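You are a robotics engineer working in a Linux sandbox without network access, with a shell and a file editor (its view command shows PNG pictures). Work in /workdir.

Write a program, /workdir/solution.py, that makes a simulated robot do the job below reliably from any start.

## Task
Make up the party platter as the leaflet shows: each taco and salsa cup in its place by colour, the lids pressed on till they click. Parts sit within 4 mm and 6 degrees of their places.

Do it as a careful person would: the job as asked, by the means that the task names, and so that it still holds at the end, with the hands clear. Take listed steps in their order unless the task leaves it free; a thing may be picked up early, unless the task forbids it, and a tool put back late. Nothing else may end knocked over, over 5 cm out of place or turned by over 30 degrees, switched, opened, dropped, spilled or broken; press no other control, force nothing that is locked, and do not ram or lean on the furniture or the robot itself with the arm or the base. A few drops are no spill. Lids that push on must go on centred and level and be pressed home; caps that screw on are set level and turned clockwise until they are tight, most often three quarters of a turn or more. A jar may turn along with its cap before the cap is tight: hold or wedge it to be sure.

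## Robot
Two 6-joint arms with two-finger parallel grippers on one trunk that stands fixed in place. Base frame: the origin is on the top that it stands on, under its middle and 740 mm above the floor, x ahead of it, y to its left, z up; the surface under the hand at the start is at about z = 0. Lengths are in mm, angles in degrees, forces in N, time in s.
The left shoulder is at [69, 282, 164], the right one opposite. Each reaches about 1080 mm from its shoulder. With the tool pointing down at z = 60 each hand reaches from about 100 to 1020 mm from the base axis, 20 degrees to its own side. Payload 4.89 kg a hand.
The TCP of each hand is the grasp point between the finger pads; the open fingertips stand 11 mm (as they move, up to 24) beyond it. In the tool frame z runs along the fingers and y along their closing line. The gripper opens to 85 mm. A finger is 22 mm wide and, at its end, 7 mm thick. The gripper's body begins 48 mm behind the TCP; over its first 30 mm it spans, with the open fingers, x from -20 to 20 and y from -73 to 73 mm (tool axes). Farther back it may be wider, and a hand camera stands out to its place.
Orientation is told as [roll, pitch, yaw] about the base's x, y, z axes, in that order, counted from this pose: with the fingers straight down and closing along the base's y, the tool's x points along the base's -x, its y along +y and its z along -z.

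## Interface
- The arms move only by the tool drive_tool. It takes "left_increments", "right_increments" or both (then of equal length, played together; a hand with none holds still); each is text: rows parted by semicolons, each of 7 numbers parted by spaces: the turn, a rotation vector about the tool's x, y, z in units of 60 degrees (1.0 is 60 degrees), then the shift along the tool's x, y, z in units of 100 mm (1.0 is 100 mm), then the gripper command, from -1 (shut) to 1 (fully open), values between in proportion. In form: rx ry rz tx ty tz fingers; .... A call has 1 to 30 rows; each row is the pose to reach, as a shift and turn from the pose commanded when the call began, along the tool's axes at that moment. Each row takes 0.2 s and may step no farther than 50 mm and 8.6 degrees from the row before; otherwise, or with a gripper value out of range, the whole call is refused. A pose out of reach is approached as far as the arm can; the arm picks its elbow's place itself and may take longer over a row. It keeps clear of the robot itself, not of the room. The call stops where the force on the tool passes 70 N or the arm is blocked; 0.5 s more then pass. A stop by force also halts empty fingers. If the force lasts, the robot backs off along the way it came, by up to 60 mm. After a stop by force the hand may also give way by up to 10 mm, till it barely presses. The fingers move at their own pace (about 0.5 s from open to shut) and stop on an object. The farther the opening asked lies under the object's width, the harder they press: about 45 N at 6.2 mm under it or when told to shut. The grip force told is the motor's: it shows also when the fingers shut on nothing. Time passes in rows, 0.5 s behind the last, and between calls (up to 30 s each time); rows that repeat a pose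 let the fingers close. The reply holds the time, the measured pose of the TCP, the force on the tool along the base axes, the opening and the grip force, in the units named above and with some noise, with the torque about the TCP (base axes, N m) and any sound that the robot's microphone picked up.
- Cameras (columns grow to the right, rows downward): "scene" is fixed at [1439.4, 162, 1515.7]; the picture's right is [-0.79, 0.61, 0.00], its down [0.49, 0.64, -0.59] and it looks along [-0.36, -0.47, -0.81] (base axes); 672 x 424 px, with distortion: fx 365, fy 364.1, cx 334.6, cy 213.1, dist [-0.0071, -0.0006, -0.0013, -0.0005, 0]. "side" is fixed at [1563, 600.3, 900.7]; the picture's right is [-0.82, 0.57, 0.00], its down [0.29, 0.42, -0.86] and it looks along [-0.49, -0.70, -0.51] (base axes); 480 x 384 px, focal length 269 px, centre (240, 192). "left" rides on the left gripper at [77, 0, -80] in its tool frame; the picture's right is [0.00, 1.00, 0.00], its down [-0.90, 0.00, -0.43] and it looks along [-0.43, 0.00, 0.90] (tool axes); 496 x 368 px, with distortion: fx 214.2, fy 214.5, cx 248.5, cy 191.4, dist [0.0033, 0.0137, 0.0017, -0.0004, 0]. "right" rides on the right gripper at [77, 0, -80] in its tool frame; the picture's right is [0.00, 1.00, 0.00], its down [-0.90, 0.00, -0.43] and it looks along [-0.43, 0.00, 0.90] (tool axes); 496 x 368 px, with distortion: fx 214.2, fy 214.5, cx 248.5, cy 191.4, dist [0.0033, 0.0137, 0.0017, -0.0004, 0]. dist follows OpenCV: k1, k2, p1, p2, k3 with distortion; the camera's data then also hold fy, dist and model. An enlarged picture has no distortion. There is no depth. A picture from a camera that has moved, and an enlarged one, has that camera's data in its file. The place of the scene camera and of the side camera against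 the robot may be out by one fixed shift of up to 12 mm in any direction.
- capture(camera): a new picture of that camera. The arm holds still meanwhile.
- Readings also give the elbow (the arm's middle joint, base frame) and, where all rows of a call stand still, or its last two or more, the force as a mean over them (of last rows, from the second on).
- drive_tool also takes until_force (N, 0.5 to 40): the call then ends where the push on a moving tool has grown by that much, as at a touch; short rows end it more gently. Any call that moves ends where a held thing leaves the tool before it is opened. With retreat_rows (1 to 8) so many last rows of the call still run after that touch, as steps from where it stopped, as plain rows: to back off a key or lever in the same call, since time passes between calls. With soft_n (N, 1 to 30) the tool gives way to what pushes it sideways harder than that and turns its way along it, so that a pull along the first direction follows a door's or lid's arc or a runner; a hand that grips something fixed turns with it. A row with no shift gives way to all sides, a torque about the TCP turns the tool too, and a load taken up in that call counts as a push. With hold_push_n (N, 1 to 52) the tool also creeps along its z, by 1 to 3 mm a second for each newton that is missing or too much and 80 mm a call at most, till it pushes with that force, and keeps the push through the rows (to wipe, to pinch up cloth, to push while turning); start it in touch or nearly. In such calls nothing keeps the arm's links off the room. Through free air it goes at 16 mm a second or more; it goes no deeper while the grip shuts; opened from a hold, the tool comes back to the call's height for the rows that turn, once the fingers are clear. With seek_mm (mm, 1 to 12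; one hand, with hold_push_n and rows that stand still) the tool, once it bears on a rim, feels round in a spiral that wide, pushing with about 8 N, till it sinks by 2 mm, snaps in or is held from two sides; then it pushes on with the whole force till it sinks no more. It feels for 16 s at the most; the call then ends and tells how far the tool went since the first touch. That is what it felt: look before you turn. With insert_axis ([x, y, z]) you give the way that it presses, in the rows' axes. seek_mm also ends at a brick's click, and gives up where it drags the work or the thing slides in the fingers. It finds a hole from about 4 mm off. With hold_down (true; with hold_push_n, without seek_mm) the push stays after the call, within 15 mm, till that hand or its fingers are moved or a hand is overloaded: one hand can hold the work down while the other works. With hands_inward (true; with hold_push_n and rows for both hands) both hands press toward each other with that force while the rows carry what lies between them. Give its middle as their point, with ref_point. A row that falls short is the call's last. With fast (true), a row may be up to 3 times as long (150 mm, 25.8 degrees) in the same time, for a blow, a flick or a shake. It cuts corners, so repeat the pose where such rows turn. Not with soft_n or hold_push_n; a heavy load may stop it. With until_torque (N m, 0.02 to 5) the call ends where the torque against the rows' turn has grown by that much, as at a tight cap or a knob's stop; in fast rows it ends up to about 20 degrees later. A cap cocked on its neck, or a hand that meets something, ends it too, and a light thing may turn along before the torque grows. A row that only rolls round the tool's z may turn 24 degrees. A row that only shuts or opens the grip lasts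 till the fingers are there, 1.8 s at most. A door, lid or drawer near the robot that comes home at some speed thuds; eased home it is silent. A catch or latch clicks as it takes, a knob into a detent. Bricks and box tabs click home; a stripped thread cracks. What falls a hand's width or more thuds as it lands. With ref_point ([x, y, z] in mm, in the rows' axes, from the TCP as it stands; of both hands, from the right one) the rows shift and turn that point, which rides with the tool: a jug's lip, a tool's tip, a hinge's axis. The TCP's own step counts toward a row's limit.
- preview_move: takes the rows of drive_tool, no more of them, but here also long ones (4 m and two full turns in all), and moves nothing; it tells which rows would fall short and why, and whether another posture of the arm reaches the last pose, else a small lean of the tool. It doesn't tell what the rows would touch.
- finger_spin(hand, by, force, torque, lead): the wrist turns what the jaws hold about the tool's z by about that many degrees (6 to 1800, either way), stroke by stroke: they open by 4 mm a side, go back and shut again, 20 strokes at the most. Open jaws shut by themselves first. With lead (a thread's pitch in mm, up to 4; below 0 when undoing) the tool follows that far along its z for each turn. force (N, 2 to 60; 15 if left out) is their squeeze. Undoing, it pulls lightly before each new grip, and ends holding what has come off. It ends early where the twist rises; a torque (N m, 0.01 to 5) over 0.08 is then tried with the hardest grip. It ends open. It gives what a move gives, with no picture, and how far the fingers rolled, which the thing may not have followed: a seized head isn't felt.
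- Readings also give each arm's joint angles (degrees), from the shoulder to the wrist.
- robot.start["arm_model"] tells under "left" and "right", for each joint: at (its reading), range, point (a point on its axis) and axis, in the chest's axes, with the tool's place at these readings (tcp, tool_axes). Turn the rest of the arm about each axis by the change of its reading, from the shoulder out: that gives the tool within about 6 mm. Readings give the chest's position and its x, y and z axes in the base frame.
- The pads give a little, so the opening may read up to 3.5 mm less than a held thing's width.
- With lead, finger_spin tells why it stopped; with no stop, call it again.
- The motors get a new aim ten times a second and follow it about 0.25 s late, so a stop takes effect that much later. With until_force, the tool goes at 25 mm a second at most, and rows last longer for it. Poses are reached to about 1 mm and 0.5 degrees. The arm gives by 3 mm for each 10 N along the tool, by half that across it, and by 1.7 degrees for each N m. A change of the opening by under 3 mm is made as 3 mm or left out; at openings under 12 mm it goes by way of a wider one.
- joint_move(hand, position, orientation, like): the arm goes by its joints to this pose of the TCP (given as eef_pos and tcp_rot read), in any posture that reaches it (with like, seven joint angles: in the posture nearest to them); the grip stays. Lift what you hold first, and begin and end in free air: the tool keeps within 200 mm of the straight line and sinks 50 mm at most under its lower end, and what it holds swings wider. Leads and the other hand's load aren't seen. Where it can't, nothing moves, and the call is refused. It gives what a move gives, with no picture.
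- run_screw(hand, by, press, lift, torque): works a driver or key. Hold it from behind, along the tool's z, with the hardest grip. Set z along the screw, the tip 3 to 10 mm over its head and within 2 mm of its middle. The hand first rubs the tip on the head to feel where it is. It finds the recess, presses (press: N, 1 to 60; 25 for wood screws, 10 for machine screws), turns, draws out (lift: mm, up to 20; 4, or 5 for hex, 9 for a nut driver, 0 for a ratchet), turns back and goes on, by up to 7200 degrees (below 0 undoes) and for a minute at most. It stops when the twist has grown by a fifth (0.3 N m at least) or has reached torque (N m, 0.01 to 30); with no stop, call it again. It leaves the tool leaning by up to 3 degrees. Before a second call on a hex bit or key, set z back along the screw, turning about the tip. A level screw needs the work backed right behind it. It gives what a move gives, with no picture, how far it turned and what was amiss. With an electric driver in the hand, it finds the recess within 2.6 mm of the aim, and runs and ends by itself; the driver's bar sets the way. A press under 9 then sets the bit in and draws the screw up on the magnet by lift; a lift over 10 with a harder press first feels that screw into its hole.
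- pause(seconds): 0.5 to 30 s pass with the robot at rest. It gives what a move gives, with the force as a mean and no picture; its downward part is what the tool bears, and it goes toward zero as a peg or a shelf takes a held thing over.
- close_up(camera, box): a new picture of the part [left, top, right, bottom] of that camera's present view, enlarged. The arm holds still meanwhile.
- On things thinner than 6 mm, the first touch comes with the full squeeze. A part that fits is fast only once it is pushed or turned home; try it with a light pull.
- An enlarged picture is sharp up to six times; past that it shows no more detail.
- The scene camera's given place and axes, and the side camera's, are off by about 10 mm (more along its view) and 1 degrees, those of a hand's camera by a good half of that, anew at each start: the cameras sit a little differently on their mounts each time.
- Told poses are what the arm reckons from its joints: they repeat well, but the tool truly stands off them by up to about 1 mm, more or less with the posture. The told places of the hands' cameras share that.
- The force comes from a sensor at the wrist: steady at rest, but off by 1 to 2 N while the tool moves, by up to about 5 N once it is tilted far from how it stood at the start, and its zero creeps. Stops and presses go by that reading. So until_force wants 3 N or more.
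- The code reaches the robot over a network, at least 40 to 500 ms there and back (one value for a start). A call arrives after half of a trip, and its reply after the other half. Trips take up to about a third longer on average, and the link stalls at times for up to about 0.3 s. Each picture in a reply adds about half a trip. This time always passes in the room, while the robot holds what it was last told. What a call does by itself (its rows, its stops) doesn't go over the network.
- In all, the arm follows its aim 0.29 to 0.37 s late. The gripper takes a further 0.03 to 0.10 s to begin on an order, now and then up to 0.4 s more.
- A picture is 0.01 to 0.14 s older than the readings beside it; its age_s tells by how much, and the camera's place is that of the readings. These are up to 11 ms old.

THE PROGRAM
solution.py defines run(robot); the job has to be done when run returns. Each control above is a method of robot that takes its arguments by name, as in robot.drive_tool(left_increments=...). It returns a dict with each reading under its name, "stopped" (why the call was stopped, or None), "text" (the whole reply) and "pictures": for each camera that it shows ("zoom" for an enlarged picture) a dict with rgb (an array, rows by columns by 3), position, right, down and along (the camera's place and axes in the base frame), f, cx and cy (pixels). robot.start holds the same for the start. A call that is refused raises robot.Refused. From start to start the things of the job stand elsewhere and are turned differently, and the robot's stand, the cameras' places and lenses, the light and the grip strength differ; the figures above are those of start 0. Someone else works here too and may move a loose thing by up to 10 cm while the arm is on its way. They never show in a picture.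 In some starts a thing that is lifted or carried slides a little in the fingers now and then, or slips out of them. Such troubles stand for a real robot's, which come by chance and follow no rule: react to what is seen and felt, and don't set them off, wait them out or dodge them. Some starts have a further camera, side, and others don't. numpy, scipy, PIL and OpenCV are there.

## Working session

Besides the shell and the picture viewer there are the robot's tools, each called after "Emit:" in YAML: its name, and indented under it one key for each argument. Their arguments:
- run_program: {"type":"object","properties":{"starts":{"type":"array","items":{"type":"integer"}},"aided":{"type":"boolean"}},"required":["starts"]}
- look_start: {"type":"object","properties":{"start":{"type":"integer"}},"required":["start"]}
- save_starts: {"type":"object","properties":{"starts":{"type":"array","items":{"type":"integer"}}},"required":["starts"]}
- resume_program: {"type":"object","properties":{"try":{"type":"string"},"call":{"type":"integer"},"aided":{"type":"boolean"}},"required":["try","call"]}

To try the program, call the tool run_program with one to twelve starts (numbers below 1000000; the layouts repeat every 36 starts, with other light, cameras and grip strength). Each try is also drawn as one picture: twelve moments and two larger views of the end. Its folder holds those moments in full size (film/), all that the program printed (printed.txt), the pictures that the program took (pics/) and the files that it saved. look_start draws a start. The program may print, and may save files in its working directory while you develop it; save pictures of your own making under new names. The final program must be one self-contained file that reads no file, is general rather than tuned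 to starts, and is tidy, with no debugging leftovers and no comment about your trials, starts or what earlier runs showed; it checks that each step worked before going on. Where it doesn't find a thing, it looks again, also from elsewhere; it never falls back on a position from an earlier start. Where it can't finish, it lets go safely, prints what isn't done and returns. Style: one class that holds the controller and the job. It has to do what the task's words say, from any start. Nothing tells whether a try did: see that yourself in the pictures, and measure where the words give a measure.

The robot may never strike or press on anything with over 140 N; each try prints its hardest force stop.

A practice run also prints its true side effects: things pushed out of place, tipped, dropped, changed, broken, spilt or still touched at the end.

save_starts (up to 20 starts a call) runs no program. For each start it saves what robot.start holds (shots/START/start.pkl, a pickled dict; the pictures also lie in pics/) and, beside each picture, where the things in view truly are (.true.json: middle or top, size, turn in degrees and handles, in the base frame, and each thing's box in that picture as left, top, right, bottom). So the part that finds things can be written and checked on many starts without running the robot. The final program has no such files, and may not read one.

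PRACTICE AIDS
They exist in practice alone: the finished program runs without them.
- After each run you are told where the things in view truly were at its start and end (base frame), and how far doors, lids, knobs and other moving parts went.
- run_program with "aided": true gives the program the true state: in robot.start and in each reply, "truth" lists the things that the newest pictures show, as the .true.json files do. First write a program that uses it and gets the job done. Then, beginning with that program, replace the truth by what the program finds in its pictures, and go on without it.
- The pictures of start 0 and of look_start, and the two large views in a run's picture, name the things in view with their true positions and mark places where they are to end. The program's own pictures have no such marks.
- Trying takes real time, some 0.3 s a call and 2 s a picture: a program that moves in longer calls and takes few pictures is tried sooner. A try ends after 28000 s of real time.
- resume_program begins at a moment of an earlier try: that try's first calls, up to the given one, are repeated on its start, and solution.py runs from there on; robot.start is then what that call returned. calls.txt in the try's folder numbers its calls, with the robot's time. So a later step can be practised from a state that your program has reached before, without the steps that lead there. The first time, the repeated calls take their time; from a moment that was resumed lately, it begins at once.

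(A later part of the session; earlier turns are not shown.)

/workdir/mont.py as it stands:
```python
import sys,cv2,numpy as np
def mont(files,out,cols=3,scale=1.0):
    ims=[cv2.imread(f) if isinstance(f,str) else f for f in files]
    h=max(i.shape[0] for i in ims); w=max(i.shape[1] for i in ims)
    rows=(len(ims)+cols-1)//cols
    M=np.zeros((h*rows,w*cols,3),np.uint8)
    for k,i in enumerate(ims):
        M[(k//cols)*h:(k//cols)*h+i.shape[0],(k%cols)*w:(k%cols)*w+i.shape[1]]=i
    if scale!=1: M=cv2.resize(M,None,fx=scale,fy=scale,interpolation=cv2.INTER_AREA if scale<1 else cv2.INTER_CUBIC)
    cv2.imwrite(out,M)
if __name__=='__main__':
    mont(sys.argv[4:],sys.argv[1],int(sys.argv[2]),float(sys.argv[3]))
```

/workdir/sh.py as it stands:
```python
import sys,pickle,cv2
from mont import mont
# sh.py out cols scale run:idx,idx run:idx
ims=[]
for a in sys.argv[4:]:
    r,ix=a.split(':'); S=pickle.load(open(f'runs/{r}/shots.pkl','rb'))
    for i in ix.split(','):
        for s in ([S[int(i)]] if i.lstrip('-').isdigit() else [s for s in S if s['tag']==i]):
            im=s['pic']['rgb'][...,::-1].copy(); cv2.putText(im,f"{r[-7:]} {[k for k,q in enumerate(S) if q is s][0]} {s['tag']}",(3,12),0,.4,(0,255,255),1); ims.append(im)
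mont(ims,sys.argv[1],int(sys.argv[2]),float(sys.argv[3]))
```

Emit:
run_program:
  starts: [37,39,41,43,45,47,49,51,55,56]
  aided: true

```text
start 37: the program ran to its end; ended at 444 s after 283 calls; force stops 0; side effects: none; picture: runs/014_start37/film.png
truly, at the start (base frame, mm): party platter middle [498.0, -54.0, 37.0], turned 88.0 degrees; yellow taco middle [401.0, -355.0, 43.0], turned 178.0 degrees; purple taco middle [544.0, 250.0, 43.0], turned 178.0 degrees; red taco middle [424.0, 254.0, 43.0], turned 178.0 degrees; yellow taco middle [521.0, -360.0, 43.0], turned 178.0 degrees; purple taco middle [461.0, -357.0, 43.0], turned 178.0 degrees; red taco middle [484.0, 252.0, 43.0], turned 178.0 degrees; red salsa cup middle [596.0, -376.0, 29.0], turned -16.0 degrees; green salsa cup middle [664.0, -123.0, 29.0], turned 58.0 degrees; white salsa cup middle [662.0, -237.0, 29.0], turned 26.0 degrees; cup lid middle [677.0, 33.0, 18.0], turned 144.0 degrees; cup lid middle [667.0, 185.0, 18.0], turned 88.0 degrees; cup lid middle [667.0, 301.0, 18.0], turned 149.0 degrees; taco rail middle [484.0, 252.0, 34.0], turned 178.0 degrees; green prep board middle [438.0, -51.0, 6.0], turned 88.0 degrees; platter leaflet middle [271.0, -45.0, 145.0], turned 88.0 degrees
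truly, at the end (base frame, mm): party platter middle [498.0, -54.0, 37.0], turned 88.0 degrees; yellow taco middle [450.0, -203.0, 50.0], turned 88.0 degrees; purple taco middle [451.0, -143.0, 50.0], turned 88.0 degrees; red taco middle [454.0, -83.0, 50.0], turned 88.0 degrees; yellow taco middle [456.0, -23.0, 50.0], turned 88.0 degrees; purple taco middle [459.0, 38.0, 50.0], turned 88.0 degrees; red taco middle [461.0, 97.0, 50.0], turned 88.0 degrees; red salsa cup middle [559.0, -156.0, 36.0], turned -18.0 degrees; green salsa cup middle [562.0, -57.0, 36.0], turned 56.0 degrees; white salsa cup middle [565.0, 43.0, 36.0], turned 24.0 degrees; cup lid middle [559.0, -156.0, 53.0], turned 141.0 degrees; cup lid middle [562.0, -57.0, 53.0], turned 84.0 degrees; cup lid middle [565.0, 43.0, 53.0], turned 145.0 degrees; green prep board middle [438.0, -51.0, 6.0], turned 88.0 degrees; platter leaflet middle [271.0, -45.0, 145.0], turned 88.0 degrees; loose red shirt middle [378.0, 497.0, 44.0], its own corners (two of the hem, then the upper outer ends) [[473.0, 506.0, 5.0], [368.0, 478.0, 2.0], [459.0, 626.0, 12.0], [448.0, 437.0, 1.0]], the middle of its top edge [267.0, 530.0, 5.0], 12% lying open
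SHORT [ 530.99573374 -255.27414527  220.        ] [ 532.9 -255.6  217.6]
press snap 12.3 84.7 83.4
press snap 11.8 84.5 83.5
press snap 17.5 84.7 83.3

start 39: the program ran to its end; ended at 456 s after 294 calls; force stops 0; side effects: none; picture: runs/014_start39/film.png
truly, at the start (base frame, mm): party platter middle [500.0, -70.0, 37.0], turned 90.0 degrees; yellow taco middle [344.0, -364.0, 41.0], turned -13.0 degrees; purple taco middle [535.0, 235.0, 43.0], turned -180.0 degrees; red taco middle [415.0, 235.0, 43.0], turned -180.0 degrees; yellow taco middle [535.0, -375.0, 43.0], turned -180.0 degrees; purple taco middle [475.0, -375.0, 43.0], turned -180.0 degrees; red taco middle [475.0, 235.0, 43.0], turned -180.0 degrees; red salsa cup middle [613.0, -396.0, 29.0], turned 77.0 degrees; green salsa cup middle [657.0, -192.0, 29.0], turned 177.0 degrees; white salsa cup middle [703.0, -331.0, 29.0], turned 180.0 degrees; cup lid middle [668.0, 32.0, 18.0], turned -172.0 degrees; cup lid middle [680.0, 144.0, 18.0], turned 34.0 degrees; cup lid middle [672.0, 313.0, 18.0], turned 108.0 degrees; taco rail middle [475.0, -375.0, 34.0], turned -180.0 degrees; green prep board middle [440.0, -70.0, 6.0], turned 90.0 degrees; platter leaflet middle [273.0, -70.0, 145.0], turned 90.0 degrees
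truly, at the end (base frame, mm): party platter middle [500.0, -70.0, 37.0], turned 90.0 degrees; yellow taco middle [456.0, -221.0, 50.0], turned 90.0 degrees; purple taco middle [458.0, -159.0, 50.0], turned 90.0 degrees; red taco middle [457.0, -99.0, 50.0], turned 90.0 degrees; yellow taco middle [457.0, -40.0, 50.0], turned 90.0 degrees; purple taco middle [458.0, 21.0, 50.0], turned 90.0 degrees; red taco middle [458.0, 80.0, 50.0], turned 90.0 degrees; red salsa cup middle [564.0, -169.0, 36.0], turned 77.0 degrees; green salsa cup middle [564.0, -69.0, 36.0], turned 175.0 degrees; white salsa cup middle [564.0, 29.0, 36.0], turned -178.0 degrees; cup lid middle [564.0, -169.0, 53.0], turned -172.0 degrees; cup lid middle [564.0, -69.0, 53.0], turned 35.0 degrees; cup lid middle [564.0, 29.0, 53.0], turned 108.0 degrees; green prep board middle [440.0, -70.0, 6.0], turned 90.0 degrees; platter leaflet middle [273.0, -70.0, 145.0], turned 90.0 degrees; loose red shirt middle [378.0, 497.0, 44.0], its own corners (two of the hem, then the upper outer ends) [[473.0, 507.0, 5.0], [368.0, 478.0, 2.0], [458.0, 627.0, 12.0], [448.0, 438.0, 1.0]], the middle of its top edge [267.0, 530.0, 5.0], 12% lying open
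SLID 182.4 red taco [ 1.7  0.3 -1.7] 1 w 38.4 38.4 f 9.9 9.5
blocked green salsa cup t 227.7 p [656.8, -192.6, 62.6] err [0. 0. 0.] F [-0.5, 0.3, 2.3] w 65.5 gf 0.5 STOP 7 (right hand): the force on the tool changed by as muc 
MOVED 227.7 pre_cup green salsa cup [657.0, -192.0, 29.0] [670.0, -219.0, 28.0] 175.0 0
press snap 24.5 84.8 83.2
press snap 11.9 84.9 83.4
press snap 24.8 84.8 83.3

start 41: the program ran to its end; ended at 461 s after 291 calls; force stops 0; side effects: none; picture: runs/014_start41/film.png
truly, at the start (base frame, mm): party platter middle [503.0, -80.0, 37.0], turned 90.0 degrees; yellow taco middle [416.0, -384.0, 43.0], turned 180.0 degrees; purple taco middle [540.0, 225.0, 43.0], turned 180.0 degrees; red taco middle [420.0, 226.0, 43.0], turned 180.0 degrees; yellow taco middle [536.0, -385.0, 43.0], turned 180.0 degrees; purple taco middle [476.0, -384.0, 43.0], turned 180.0 degrees; red taco middle [480.0, 226.0, 43.0], turned 180.0 degrees; red salsa cup middle [665.0, -425.0, 29.0], turned 172.0 degrees; green salsa cup middle [710.0, -168.0, 29.0], turned -128.0 degrees; white salsa cup middle [698.0, -311.0, 29.0], turned -95.0 degrees; cup lid middle [664.0, 79.0, 18.0], turned 90.0 degrees; cup lid middle [689.0, 164.0, 18.0], turned 157.0 degrees; cup lid middle [572.0, 420.0, 6.0], turned 178.0 degrees; green prep board middle [443.0, -79.0, 6.0], turned 90.0 degrees; platter leaflet middle [276.0, -78.0, 145.0], turned 90.0 degrees; taco rail middle [480.0, 226.0, 34.0], turned 180.0 degrees
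truly, at the end (base frame, mm): party platter middle [503.0, -80.0, 37.0], turned 90.0 degrees; yellow taco middle [460.0, -229.0, 50.0], turned 90.0 degrees; purple taco middle [460.0, -170.0, 50.0], turned 90.0 degrees; red taco middle [459.0, -110.0, 50.0], turned 90.0 degrees; yellow taco middle [460.0, -50.0, 50.0], turned 90.0 degrees; purple taco middle [460.0, 11.0, 50.0], turned 90.0 degrees; red taco middle [460.0, 70.0, 50.0], turned 90.0 degrees; red salsa cup middle [567.0, -180.0, 36.0], turned 173.0 degrees; green salsa cup middle [567.0, -80.0, 36.0], turned -127.0 degrees; white salsa cup middle [567.0, 20.0, 36.0], turned -95.0 degrees; cup lid middle [567.0, -180.0, 53.0], turned 90.0 degrees; cup lid middle [567.0, -80.0, 53.0], turned 157.0 degrees; cup lid middle [567.0, 20.0, 53.0], turned -167.0 degrees; green prep board middle [443.0, -79.0, 6.0], turned 90.0 degrees; platter leaflet middle [276.0, -78.0, 145.0], turned 90.0 degrees; loose red shirt middle [378.0, 497.0, 44.0], its own corners (two of the hem, then the upper outer ends) [[473.0, 506.0, 5.0], [368.0, 478.0, 2.0], [459.0, 626.0, 12.0], [448.0, 437.0, 1.0]], the middle of its top edge [267.0, 530.0, 5.0], 12% lying open
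SHORT [ 543. -280.  220.] [ 542.6 -280.3  216.8]
press snap 10.8 84.1 82.7
press snap 11.1 84.1 82.8
MOVED 417.2 pre_lid cup lid [679.0, 20.0, 18.0] [678.0, 116.0, 18.0] -169.0 0
press snap 16.5 84.0 82.7

start 43: the program ran to its end; ended at 425 s after 286 calls; force stops 0; side effects: none; picture: runs/014_start43/film.png
truly, at the start (base frame, mm): party platter middle [500.0, -70.0, 37.0], turned 90.0 degrees; yellow taco middle [341.0, -395.0, 41.0], turned -16.0 degrees; purple taco middle [535.0, 235.0, 43.0], turned 180.0 degrees; red taco middle [415.0, 235.0, 43.0], turned 180.0 degrees; yellow taco middle [535.0, -375.0, 43.0], turned 180.0 degrees; purple taco middle [475.0, -375.0, 43.0], turned 180.0 degrees; red taco middle [475.0, 235.0, 43.0], turned 180.0 degrees; red salsa cup middle [619.0, -404.0, 29.0], turned -85.0 degrees; green salsa cup middle [705.0, -219.0, 29.0], turned -124.0 degrees; white salsa cup middle [620.0, -315.0, 29.0], turned 66.0 degrees; cup lid middle [660.0, 90.0, 18.0], turned 90.0 degrees; cup lid middle [660.0, 175.0, 18.0], turned 90.0 degrees; cup lid middle [512.0, 396.0, 6.0], turned 168.0 degrees; green prep board middle [440.0, -70.0, 6.0], turned 90.0 degrees; taco rail middle [475.0, 235.0, 34.0], turned 180.0 degrees; platter leaflet middle [273.0, -70.0, 145.0], turned 90.0 degrees
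truly, at the end (base frame, mm): party platter middle [500.0, -70.0, 37.0], turned 90.0 degrees; yellow taco middle [457.0, -219.0, 50.0], turned 90.0 degrees; purple taco middle [458.0, -160.0, 50.0], turned 90.0 degrees; red taco middle [457.0, -101.0, 50.0], turned 90.0 degrees; yellow taco middle [458.0, -41.0, 50.0], turned 90.0 degrees; purple taco middle [457.0, 19.0, 50.0], turned 90.0 degrees; red taco middle [457.0, 80.0, 50.0], turned 91.0 degrees; red salsa cup middle [564.0, -169.0, 36.0], turned -84.0 degrees; green salsa cup middle [565.0, -69.0, 36.0], turned -124.0 degrees; white salsa cup middle [564.0, 30.0, 36.0], turned 66.0 degrees; cup lid middle [564.0, -169.0, 53.0], turned 90.0 degrees; cup lid middle [565.0, -69.0, 53.0], turned 90.0 degrees; cup lid middle [564.0, 30.0, 53.0], turned 167.0 degrees; green prep board middle [440.0, -70.0, 6.0], turned 90.0 degrees; platter leaflet middle [273.0, -70.0, 145.0], turned 90.0 degrees; loose red shirt middle [378.0, 497.0, 44.0], its own corners (two of the hem, then the upper outer ends) [[473.0, 506.0, 5.0], [368.0, 478.0, 2.0], [459.0, 626.0, 12.0], [448.0, 437.0, 1.0]], the middle of its top edge [267.0, 530.0, 5.0], 12% lying open
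SLID 68.6 yellow taco [-0.3  0.8 -2.3] 3 w 38.4 38.4 f 10.2 10.6
SHORT [535.         235.         166.04637341] [534.1 235.4 162.8]
SLID 89.4 purple taco [-0.3 -0.9 -2.1] 1 w 38.0 38.0 f 11.5 11.6
SLID 110.2 red taco [ 0.  -1.8 -1.8] 3 w 38.4 38.4 f 9.3 9.7
SLID 130.8 yellow taco [-1.5 -2.5 -2.5] 4 w 38.0 38.0 f 11.6 11.1
press snap 11.7 84.0 82.7
press snap 23.7 84.3 82.3
press snap 22.3 83.8 82.4

start 45: the program ran to its end; ended at 417 s after 291 calls; force stops 0; side effects: none; picture: runs/014_start45/film.png
truly, at the start (base frame, mm): party platter middle [497.0, -69.0, 37.0], turned 90.0 degrees; yellow taco middle [411.0, -374.0, 43.0], turned 180.0 degrees; purple taco middle [533.0, 236.0, 43.0], turned 180.0 degrees; red taco middle [413.0, 236.0, 43.0], turned 180.0 degrees; yellow taco middle [531.0, -374.0, 43.0], turned 180.0 degrees; purple taco middle [471.0, -374.0, 43.0], turned 180.0 degrees; red taco middle [473.0, 236.0, 43.0], turned 180.0 degrees; red salsa cup middle [704.0, -410.0, 29.0], turned -146.0 degrees; green salsa cup middle [675.0, -135.0, 29.0], turned -105.0 degrees; white salsa cup middle [684.0, -323.0, 29.0], turned -1.0 degrees; cup lid middle [667.0, -17.0, 18.0], turned 64.0 degrees; cup lid middle [698.0, 131.0, 18.0], turned -81.0 degrees; cup lid middle [621.0, 255.0, 18.0], turned 5.0 degrees; taco rail middle [473.0, 236.0, 34.0], turned 180.0 degrees; loose red shirt middle [378.0, 497.0, 44.0], its own corners (two of the hem, then the upper outer ends) [[473.0, 507.0, 5.0], [368.0, 478.0, 2.0], [458.0, 627.0, 12.0], [448.0, 438.0, 1.0]], the middle of its top edge [267.0, 530.0, 5.0], 12% lying open; taco rail middle [471.0, -374.0, 34.0], turned 180.0 degrees
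truly, at the end (base frame, mm): party platter middle [497.0, -69.0, 37.0], turned 90.0 degrees; yellow taco middle [454.0, -218.0, 50.0], turned 90.0 degrees; purple taco middle [454.0, -159.0, 50.0], turned 90.0 degrees; red taco middle [455.0, -98.0, 50.0], turned 90.0 degrees; yellow taco middle [454.0, -39.0, 50.0], turned 90.0 degrees; purple taco middle [454.0, 20.0, 50.0], turned 90.0 degrees; red taco middle [454.0, 80.0, 50.0], turned 90.0 degrees; red salsa cup middle [561.0, -169.0, 36.0], turned -146.0 degrees; green salsa cup middle [562.0, -69.0, 36.0], turned -103.0 degrees; white salsa cup middle [561.0, 31.0, 36.0], turned -5.0 degrees; cup lid middle [561.0, -169.0, 53.0], turned 64.0 degrees; cup lid middle [562.0, -69.0, 53.0], turned -80.0 degrees; cup lid middle [561.0, 31.0, 53.0], turned 6.0 degrees; green prep board middle [437.0, -69.0, 6.0], turned 90.0 degrees; platter leaflet middle [271.0, -68.0, 145.0], turned 90.0 degrees; loose red shirt middle [378.0, 497.0, 44.0], its own corners (two of the hem, then the upper outer ends) [[473.0, 507.0, 5.0], [368.0, 478.0, 2.0], [458.0, 627.0, 12.0], [448.0, 438.0, 1.0]], the middle of its top edge [267.0, 530.0, 5.0], 12% lying open
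blocked green salsa cup t 209.8 p [675.6, -134.8, 61.6] err [0. 0. 0.] F [-0.3, -0.5, 0.6] w 67.2 gf 0.1 STOP 8 (right hand): the force on the tool changed by as muc 
MOVED 209.8 pre_cup green salsa cup [675.0, -135.0, 29.0] [671.0, -84.0, 28.0] -104.0 0
press snap 11.7 84.2 82.6
press snap 12.2 84.3 82.7
press snap 15.3 84.0 82.5

start 47: the program ran to its end; ended at 430 s after 286 calls; force stops 0; side effects: none; picture: runs/014_start47/film.png
truly, at the start (base frame, mm): party platter middle [496.0, -58.0, 37.0], turned 89.0 degrees; yellow taco middle [355.0, -399.0, 41.0], turned -173.0 degrees; purple taco middle [537.0, 246.0, 43.0], turned 179.0 degrees; red taco middle [417.0, 248.0, 43.0], turned 179.0 degrees; yellow taco middle [526.0, -364.0, 43.0], turned 179.0 degrees; purple taco middle [466.0, -363.0, 43.0], turned 179.0 degrees; red taco middle [477.0, 247.0, 43.0], turned 179.0 degrees; red salsa cup middle [683.0, -374.0, 29.0], turned -150.0 degrees; green salsa cup middle [686.0, -190.0, 29.0], turned 60.0 degrees; white salsa cup middle [670.0, -287.0, 29.0], turned -5.0 degrees; cup lid middle [693.0, 11.0, 18.0], turned 87.0 degrees; cup lid middle [693.0, 195.0, 18.0], turned 174.0 degrees; cup lid middle [635.0, 295.0, 18.0], turned 126.0 degrees; taco rail middle [477.0, 247.0, 34.0], turned 179.0 degrees; green prep board middle [436.0, -57.0, 6.0], turned 89.0 degrees; platter leaflet middle [270.0, -54.0, 145.0], turned 89.0 degrees
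truly, at the end (base frame, mm): party platter middle [496.0, -58.0, 37.0], turned 89.0 degrees; yellow taco middle [451.0, -207.0, 50.0], turned 89.0 degrees; purple taco middle [452.0, -147.0, 50.0], turned 89.0 degrees; red taco middle [452.0, -87.0, 50.0], turned 89.0 degrees; yellow taco middle [454.0, -26.0, 50.0], turned 89.0 degrees; purple taco middle [455.0, 32.0, 50.0], turned 89.0 degrees; red taco middle [456.0, 93.0, 50.0], turned 89.0 degrees; red salsa cup middle [559.0, -158.0, 36.0], turned -151.0 degrees; green salsa cup middle [561.0, -60.0, 36.0], turned 59.0 degrees; white salsa cup middle [562.0, 42.0, 36.0], turned -6.0 degrees; cup lid middle [559.0, -158.0, 53.0], turned 86.0 degrees; cup lid middle [561.0, -60.0, 53.0], turned 173.0 degrees; cup lid middle [562.0, 42.0, 53.0], turned 123.0 degrees; green prep board middle [436.0, -57.0, 6.0], turned 89.0 degrees; platter leaflet middle [270.0, -54.0, 145.0], turned 89.0 degrees; loose red shirt middle [378.0, 497.0, 44.0], its own corners (two of the hem, then the upper outer ends) [[473.0, 506.0, 5.0], [368.0, 478.0, 2.0], [459.0, 626.0, 12.0], [448.0, 437.0, 1.0]], the middle of its top edge [267.0, 530.0, 5.0], 12% lying open
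press snap 20.0 84.1 82.5
press snap 18.8 84.0 82.2
press snap 22.4 84.2 82.5

start 49: the program ran to its end; ended at 496 s after 310 calls; force stops 0; side effects: none; picture: runs/014_start49/film.png
truly, at the start (base frame, mm): party platter middle [495.0, -51.0, 37.0], turned 87.0 degrees; yellow taco middle [396.0, -352.0, 43.0], turned 177.0 degrees; purple taco middle [545.0, 252.0, 43.0], turned 177.0 degrees; red taco middle [425.0, 257.0, 43.0], turned 177.0 degrees; yellow taco middle [516.0, -358.0, 43.0], turned 177.0 degrees; purple taco middle [456.0, -355.0, 43.0], turned 177.0 degrees; red taco middle [485.0, 254.0, 43.0], turned 177.0 degrees; red salsa cup middle [640.0, -430.0, 29.0], turned 100.0 degrees; green salsa cup middle [664.0, -192.0, 29.0], turned 99.0 degrees; white salsa cup middle [686.0, -306.0, 29.0], turned 156.0 degrees; cup lid middle [694.0, 90.0, 18.0], turned -10.0 degrees; cup lid middle [707.0, 183.0, 18.0], turned 146.0 degrees; cup lid middle [644.0, 315.0, 18.0], turned 147.0 degrees; taco rail middle [485.0, 254.0, 34.0], turned 177.0 degrees; green prep board middle [436.0, -48.0, 6.0], turned 87.0 degrees; platter leaflet middle [269.0, -40.0, 145.0], turned 87.0 degrees
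truly, at the end (base frame, mm): party platter middle [495.0, -51.0, 37.0], turned 87.0 degrees; yellow taco middle [444.0, -198.0, 50.0], turned 87.0 degrees; purple taco middle [448.0, -138.0, 50.0], turned 87.0 degrees; red taco middle [450.0, -78.0, 50.0], turned 87.0 degrees; yellow taco middle [454.0, -18.0, 50.0], turned 87.0 degrees; purple taco middle [457.0, 42.0, 50.0], turned 87.0 degrees; red taco middle [459.0, 99.0, 50.0], turned 87.0 degrees; red salsa cup middle [554.0, -153.0, 36.0], turned 99.0 degrees; green salsa cup middle [559.0, -55.0, 36.0], turned 96.0 degrees; white salsa cup middle [565.0, 46.0, 36.0], turned 154.0 degrees; cup lid middle [554.0, -153.0, 53.0], turned -16.0 degrees; cup lid middle [559.0, -55.0, 53.0], turned 140.0 degrees; cup lid middle [565.0, 46.0, 53.0], turned 141.0 degrees; green prep board middle [436.0, -48.0, 6.0], turned 87.0 degrees; platter leaflet middle [269.0, -40.0, 145.0], turned 87.0 degrees; loose red shirt middle [378.0, 497.0, 44.0], its own corners (two of the hem, then the upper outer ends) [[473.0, 506.0, 5.0], [368.0, 478.0, 2.0], [459.0, 626.0, 12.0], [448.0, 437.0, 1.0]], the middle of its top edge [267.0, 530.0, 5.0], 12% lying open
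SHORT [545.         252.         166.04637341] [543.4 252.8 162.5]
SLID 186.3 red taco [ 1.5 -0.8 -2. ] 0 w 38.0 38.0 f 10.5 9.9
MOVED 206.8 pre_cup red salsa cup [640.0, -430.0, 29.0] [601.0, -341.0, 29.0] 102.0 0
SLID 226.2 red salsa cup [-0.2 -0.6 -3.4] 1 w 50.4 50.4 f 18.0 17.1
press snap 12.8 84.5 83.3
SHORT [560. 480. 260.] [557.7 478.6 262. ]
press snap 11.5 84.5 83.2
press snap 17.7 84.8 83.1

start 51: the program ran to its end; ended at 397 s after 287 calls; force stops 0; side effects: none; picture: runs/014_start51/film.png
truly, at the start (base frame, mm): party platter middle [500.0, -70.0, 37.0], turned 90.0 degrees; yellow taco middle [358.0, -457.0, 41.0], turned -107.0 degrees; purple taco middle [535.0, 235.0, 43.0], turned 180.0 degrees; red taco middle [415.0, 235.0, 43.0], turned 180.0 degrees; yellow taco middle [535.0, -375.0, 43.0], turned 180.0 degrees; purple taco middle [475.0, -375.0, 43.0], turned 180.0 degrees; red taco middle [475.0, 235.0, 43.0], turned 180.0 degrees; red salsa cup middle [685.0, -410.0, 29.0], turned 133.0 degrees; green salsa cup middle [660.0, -230.0, 29.0], turned 90.0 degrees; white salsa cup middle [690.0, -312.0, 29.0], turned 41.0 degrees; cup lid middle [683.0, 73.0, 18.0], turned 163.0 degrees; cup lid middle [660.0, 175.0, 18.0], turned 90.0 degrees; cup lid middle [643.0, 323.0, 17.0], turned -41.0 degrees; green prep board middle [440.0, -70.0, 6.0], turned 90.0 degrees; taco rail middle [475.0, 235.0, 34.0], turned 180.0 degrees; platter leaflet middle [273.0, -70.0, 145.0], turned 90.0 degrees
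truly, at the end (base frame, mm): party platter middle [500.0, -70.0, 37.0], turned 90.0 degrees; yellow taco middle [458.0, -220.0, 50.0], turned -90.0 degrees; purple taco middle [458.0, -159.0, 50.0], turned 90.0 degrees; red taco middle [457.0, -101.0, 50.0], turned 90.0 degrees; yellow taco middle [457.0, -40.0, 50.0], turned 90.0 degrees; purple taco middle [457.0, 21.0, 50.0], turned 90.0 degrees; red taco middle [456.0, 80.0, 50.0], turned 90.0 degrees; red salsa cup middle [566.0, -170.0, 36.0], turned 133.0 degrees; green salsa cup middle [565.0, -70.0, 36.0], turned 90.0 degrees; white salsa cup middle [565.0, 29.0, 36.0], turned 41.0 degrees; cup lid middle [566.0, -170.0, 53.0], turned 163.0 degrees; cup lid middle [565.0, -70.0, 53.0], turned 90.0 degrees; cup lid middle [565.0, 29.0, 53.0], turned 45.0 degrees; green prep board middle [440.0, -70.0, 6.0], turned 90.0 degrees; platter leaflet middle [273.0, -70.0, 145.0], turned 90.0 degrees; loose red shirt middle [378.0, 497.0, 44.0], its own corners (two of the hem, then the upper outer ends) [[473.0, 506.0, 5.0], [368.0, 478.0, 2.0], [459.0, 626.0, 12.0], [448.0, 437.0, 1.0]], the middle of its top edge [267.0, 530.0, 5.0], 12% lying open
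press snap 24.6 84.7 82.8
press snap 23.3 84.7 82.9
SLID 351.4 cup lid [0.  0.2 0.4] 24 w 58.1 58.1 f 17.6 17.2
placed 355.6 cup lid [ 3. -1.  0.] 45.0 0 dz 11.0 w 58.1 f 17.6
press snap 18.1 84.5 83.2

start 55: the program ran to its end; ended at 502 s after 283 calls; force stops 0; side effects: none; picture: runs/014_start55/film.png
truly, at the start (base frame, mm): party platter middle [499.0, -63.0, 37.0], turned 89.0 degrees; yellow taco middle [407.0, -366.0, 43.0], turned 179.0 degrees; purple taco middle [541.0, 241.0, 43.0], turned 179.0 degrees; red taco middle [422.0, 267.0, 43.0], turned 179.0 degrees; yellow taco middle [527.0, -369.0, 43.0], turned 179.0 degrees; purple taco middle [467.0, -367.0, 43.0], turned 179.0 degrees; red taco middle [481.0, 243.0, 43.0], turned 179.0 degrees; red salsa cup middle [614.0, -443.0, 29.0], turned -130.0 degrees; green salsa cup middle [655.0, -227.0, 29.0], turned 89.0 degrees; white salsa cup middle [683.0, -303.0, 29.0], turned -162.0 degrees; cup lid middle [662.0, 93.0, 18.0], turned 89.0 degrees; cup lid middle [646.0, 192.0, 18.0], turned -72.0 degrees; cup lid middle [631.0, 342.0, 13.0], turned -119.0 degrees; green prep board middle [439.0, -62.0, 6.0], turned 89.0 degrees; platter leaflet middle [272.0, -58.0, 145.0], turned 89.0 degrees; taco rail middle [467.0, -367.0, 34.0], turned 179.0 degrees
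truly, at the end (base frame, mm): party platter middle [499.0, -63.0, 37.0], turned 89.0 degrees; yellow taco middle [454.0, -212.0, 50.0], turned 89.0 degrees; purple taco middle [454.0, -151.0, 50.0], turned 89.0 degrees; red taco middle [456.0, -92.0, 50.0], turned 89.0 degrees; yellow taco middle [457.0, -32.0, 50.0], turned 89.0 degrees; purple taco middle [458.0, 28.0, 50.0], turned 89.0 degrees; red taco middle [459.0, 88.0, 50.0], turned 89.0 degrees; red salsa cup middle [562.0, -165.0, 36.0], turned -129.0 degrees; green salsa cup middle [563.0, -64.0, 36.0], turned 88.0 degrees; white salsa cup middle [566.0, 37.0, 36.0], turned -163.0 degrees; cup lid middle [562.0, -165.0, 53.0], turned 87.0 degrees; cup lid middle [563.0, -64.0, 53.0], turned -74.0 degrees; cup lid middle [566.0, 37.0, 53.0], turned -30.0 degrees; green prep board middle [439.0, -62.0, 6.0], turned 89.0 degrees; platter leaflet middle [272.0, -58.0, 145.0], turned 89.0 degrees; loose red shirt middle [378.0, 497.0, 44.0], its own corners (two of the hem, then the upper outer ends) [[473.0, 506.0, 5.0], [368.0, 478.0, 2.0], [459.0, 626.0, 12.0], [448.0, 437.0, 1.0]], the middle of its top edge [267.0, 530.0, 5.0], 12% lying open
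SHORT [ 614.         -443.          140.05188143] [ 616.9 -442.2  142.6]
press snap 12.9 84.2 82.9
press snap 12.1 84.3 82.9
SLID 442.0 cup lid [0.5 0.1 0.8] 15 w 57.5 57.5 f 19.4 19.7
press snap 17.7 84.2 82.7

start 56: the program ran to its end; ended at 426 s after 267 calls; force stops 0; side effects: none; picture: runs/014_start56/film.png
truly, at the start (base frame, mm): party platter middle [493.0, -69.0, 37.0], turned 88.0 degrees; yellow taco middle [397.0, -371.0, 43.0], turned 178.0 degrees; purple taco middle [538.0, 235.0, 43.0], turned 178.0 degrees; red taco middle [418.0, 239.0, 43.0], turned 178.0 degrees; yellow taco middle [517.0, -375.0, 43.0], turned 178.0 degrees; purple taco middle [457.0, -373.0, 43.0], turned 178.0 degrees; red taco middle [478.0, 237.0, 43.0], turned 178.0 degrees; red salsa cup middle [620.0, -407.0, 29.0], turned 99.0 degrees; green salsa cup middle [655.0, -136.0, 29.0], turned -37.0 degrees; white salsa cup middle [690.0, -228.0, 29.0], turned 118.0 degrees; cup lid middle [669.0, 71.0, 18.0], turned 52.0 degrees; cup lid middle [637.0, 163.0, 18.0], turned -176.0 degrees; cup lid middle [543.0, 400.0, 6.0], turned 0.0 degrees; taco rail middle [478.0, 237.0, 34.0], turned 178.0 degrees; loose red shirt middle [378.0, 497.0, 44.0], its own corners (two of the hem, then the upper outer ends) [[473.0, 507.0, 5.0], [368.0, 478.0, 2.0], [458.0, 627.0, 12.0], [448.0, 438.0, 1.0]], the middle of its top edge [267.0, 530.0, 5.0], 12% lying open; platter leaflet middle [266.0, -61.0, 145.0], turned 88.0 degrees
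truly, at the end (base frame, mm): party platter middle [493.0, -69.0, 37.0], turned 88.0 degrees; yellow taco middle [445.0, -217.0, 50.0], turned 88.0 degrees; purple taco middle [447.0, -158.0, 50.0], turned 88.0 degrees; red taco middle [449.0, -98.0, 50.0], turned 88.0 degrees; yellow taco middle [451.0, -38.0, 50.0], turned 88.0 degrees; purple taco middle [453.0, 23.0, 50.0], turned 88.0 degrees; red taco middle [455.0, 83.0, 50.0], turned 88.0 degrees; red salsa cup middle [553.0, -171.0, 36.0], turned 98.0 degrees; green salsa cup middle [558.0, -71.0, 36.0], turned -39.0 degrees; white salsa cup middle [560.0, 29.0, 36.0], turned 116.0 degrees; cup lid middle [553.0, -171.0, 53.0], turned 49.0 degrees; cup lid middle [558.0, -71.0, 53.0], turned -178.0 degrees; cup lid middle [560.0, 29.0, 53.0], turned -4.0 degrees; green prep board middle [433.0, -67.0, 6.0], turned 88.0 degrees; platter leaflet middle [266.0, -61.0, 145.0], turned 88.0 degrees; loose red shirt middle [378.0, 497.0, 44.0], its own corners (two of the hem, then the upper outer ends) [[473.0, 507.0, 5.0], [368.0, 478.0, 2.0], [458.0, 627.0, 12.0], [448.0, 438.0, 1.0]], the middle of its top edge [267.0, 530.0, 5.0], 12% lying open
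press snap 24.9 84.2 82.7
press snap 23.5 84.4 82.7
press snap 11.7 84.3 83.0
```

```bash
cd /workdir
python3 - <<'E'
import pickle,glob
for r in ['014_start41','014_start43','014_start56','013_start17','014_start51','014_start55']:
    S=pickle.load(open(f'runs/{r}/shots.pkl','rb'))
    print(r,[(i,s['tag']) for i,s in enumerate(S) if s['cam']=='left' and i>13][-10:])
E
```

```text
014_start41 [(61, 'hover_lid'), (62, 'hover2_lid'), (63, 'pre_lid'), (64, 'held_lid'), (65, 'after_lid'), (72, 'hover_lid'), (73, 'hover2_lid'), (74, 'pre_lid'), (75, 'held_lid'), (76, 'after_lid')]
014_start43 [(61, 'hover_lid'), (62, 'hover2_lid'), (63, 'pre_lid'), (64, 'held_lid'), (65, 'after_lid'), (72, 'hover_lid'), (73, 'hover2_lid'), (74, 'pre_lid'), (75, 'held_lid'), (76, 'after_lid')]
014_start56 [(14, 'survey'), (15, 'survey'), (67, 'hover_lid'), (68, 'hover2_lid'), (69, 'pre_lid'), (70, 'held_lid'), (71, 'after_lid')]
013_start17 [(55, 'hover_lid'), (56, 'hover2_lid'), (57, 'pre_lid'), (58, 'held_lid'), (59, 'after_lid'), (76, 'hover_lid'), (77, 'hover2_lid'), (78, 'pre_lid'), (79, 'held_lid'), (80, 'after_lid')]
014_start51 [(61, 'hover_lid'), (62, 'hover2_lid'), (63, 'pre_lid'), (64, 'held_lid'), (65, 'after_lid'), (72, 'hover_lid'), (73, 'hover2_lid'), (74, 'pre_lid'), (75, 'held_lid'), (76, 'after_lid')]
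014_start55 [(61, 'hover_lid'), (62, 'hover2_lid'), (63, 'pre_lid'), (64, 'held_lid'), (65, 'after_lid'), (72, 'hover_lid'), (73, 'hover2_lid'), (74, 'pre_lid'), (75, 'held_lid'), (76, 'after_lid')]
```

```bash
cd /workdir && python3 sh.py v/a.png 4 1 014_start41:15,72,73,74 014_start43:15,72 014_start56:15,67 013_start17:15,76 014_start51:72,74
```

```text
(no output)
```

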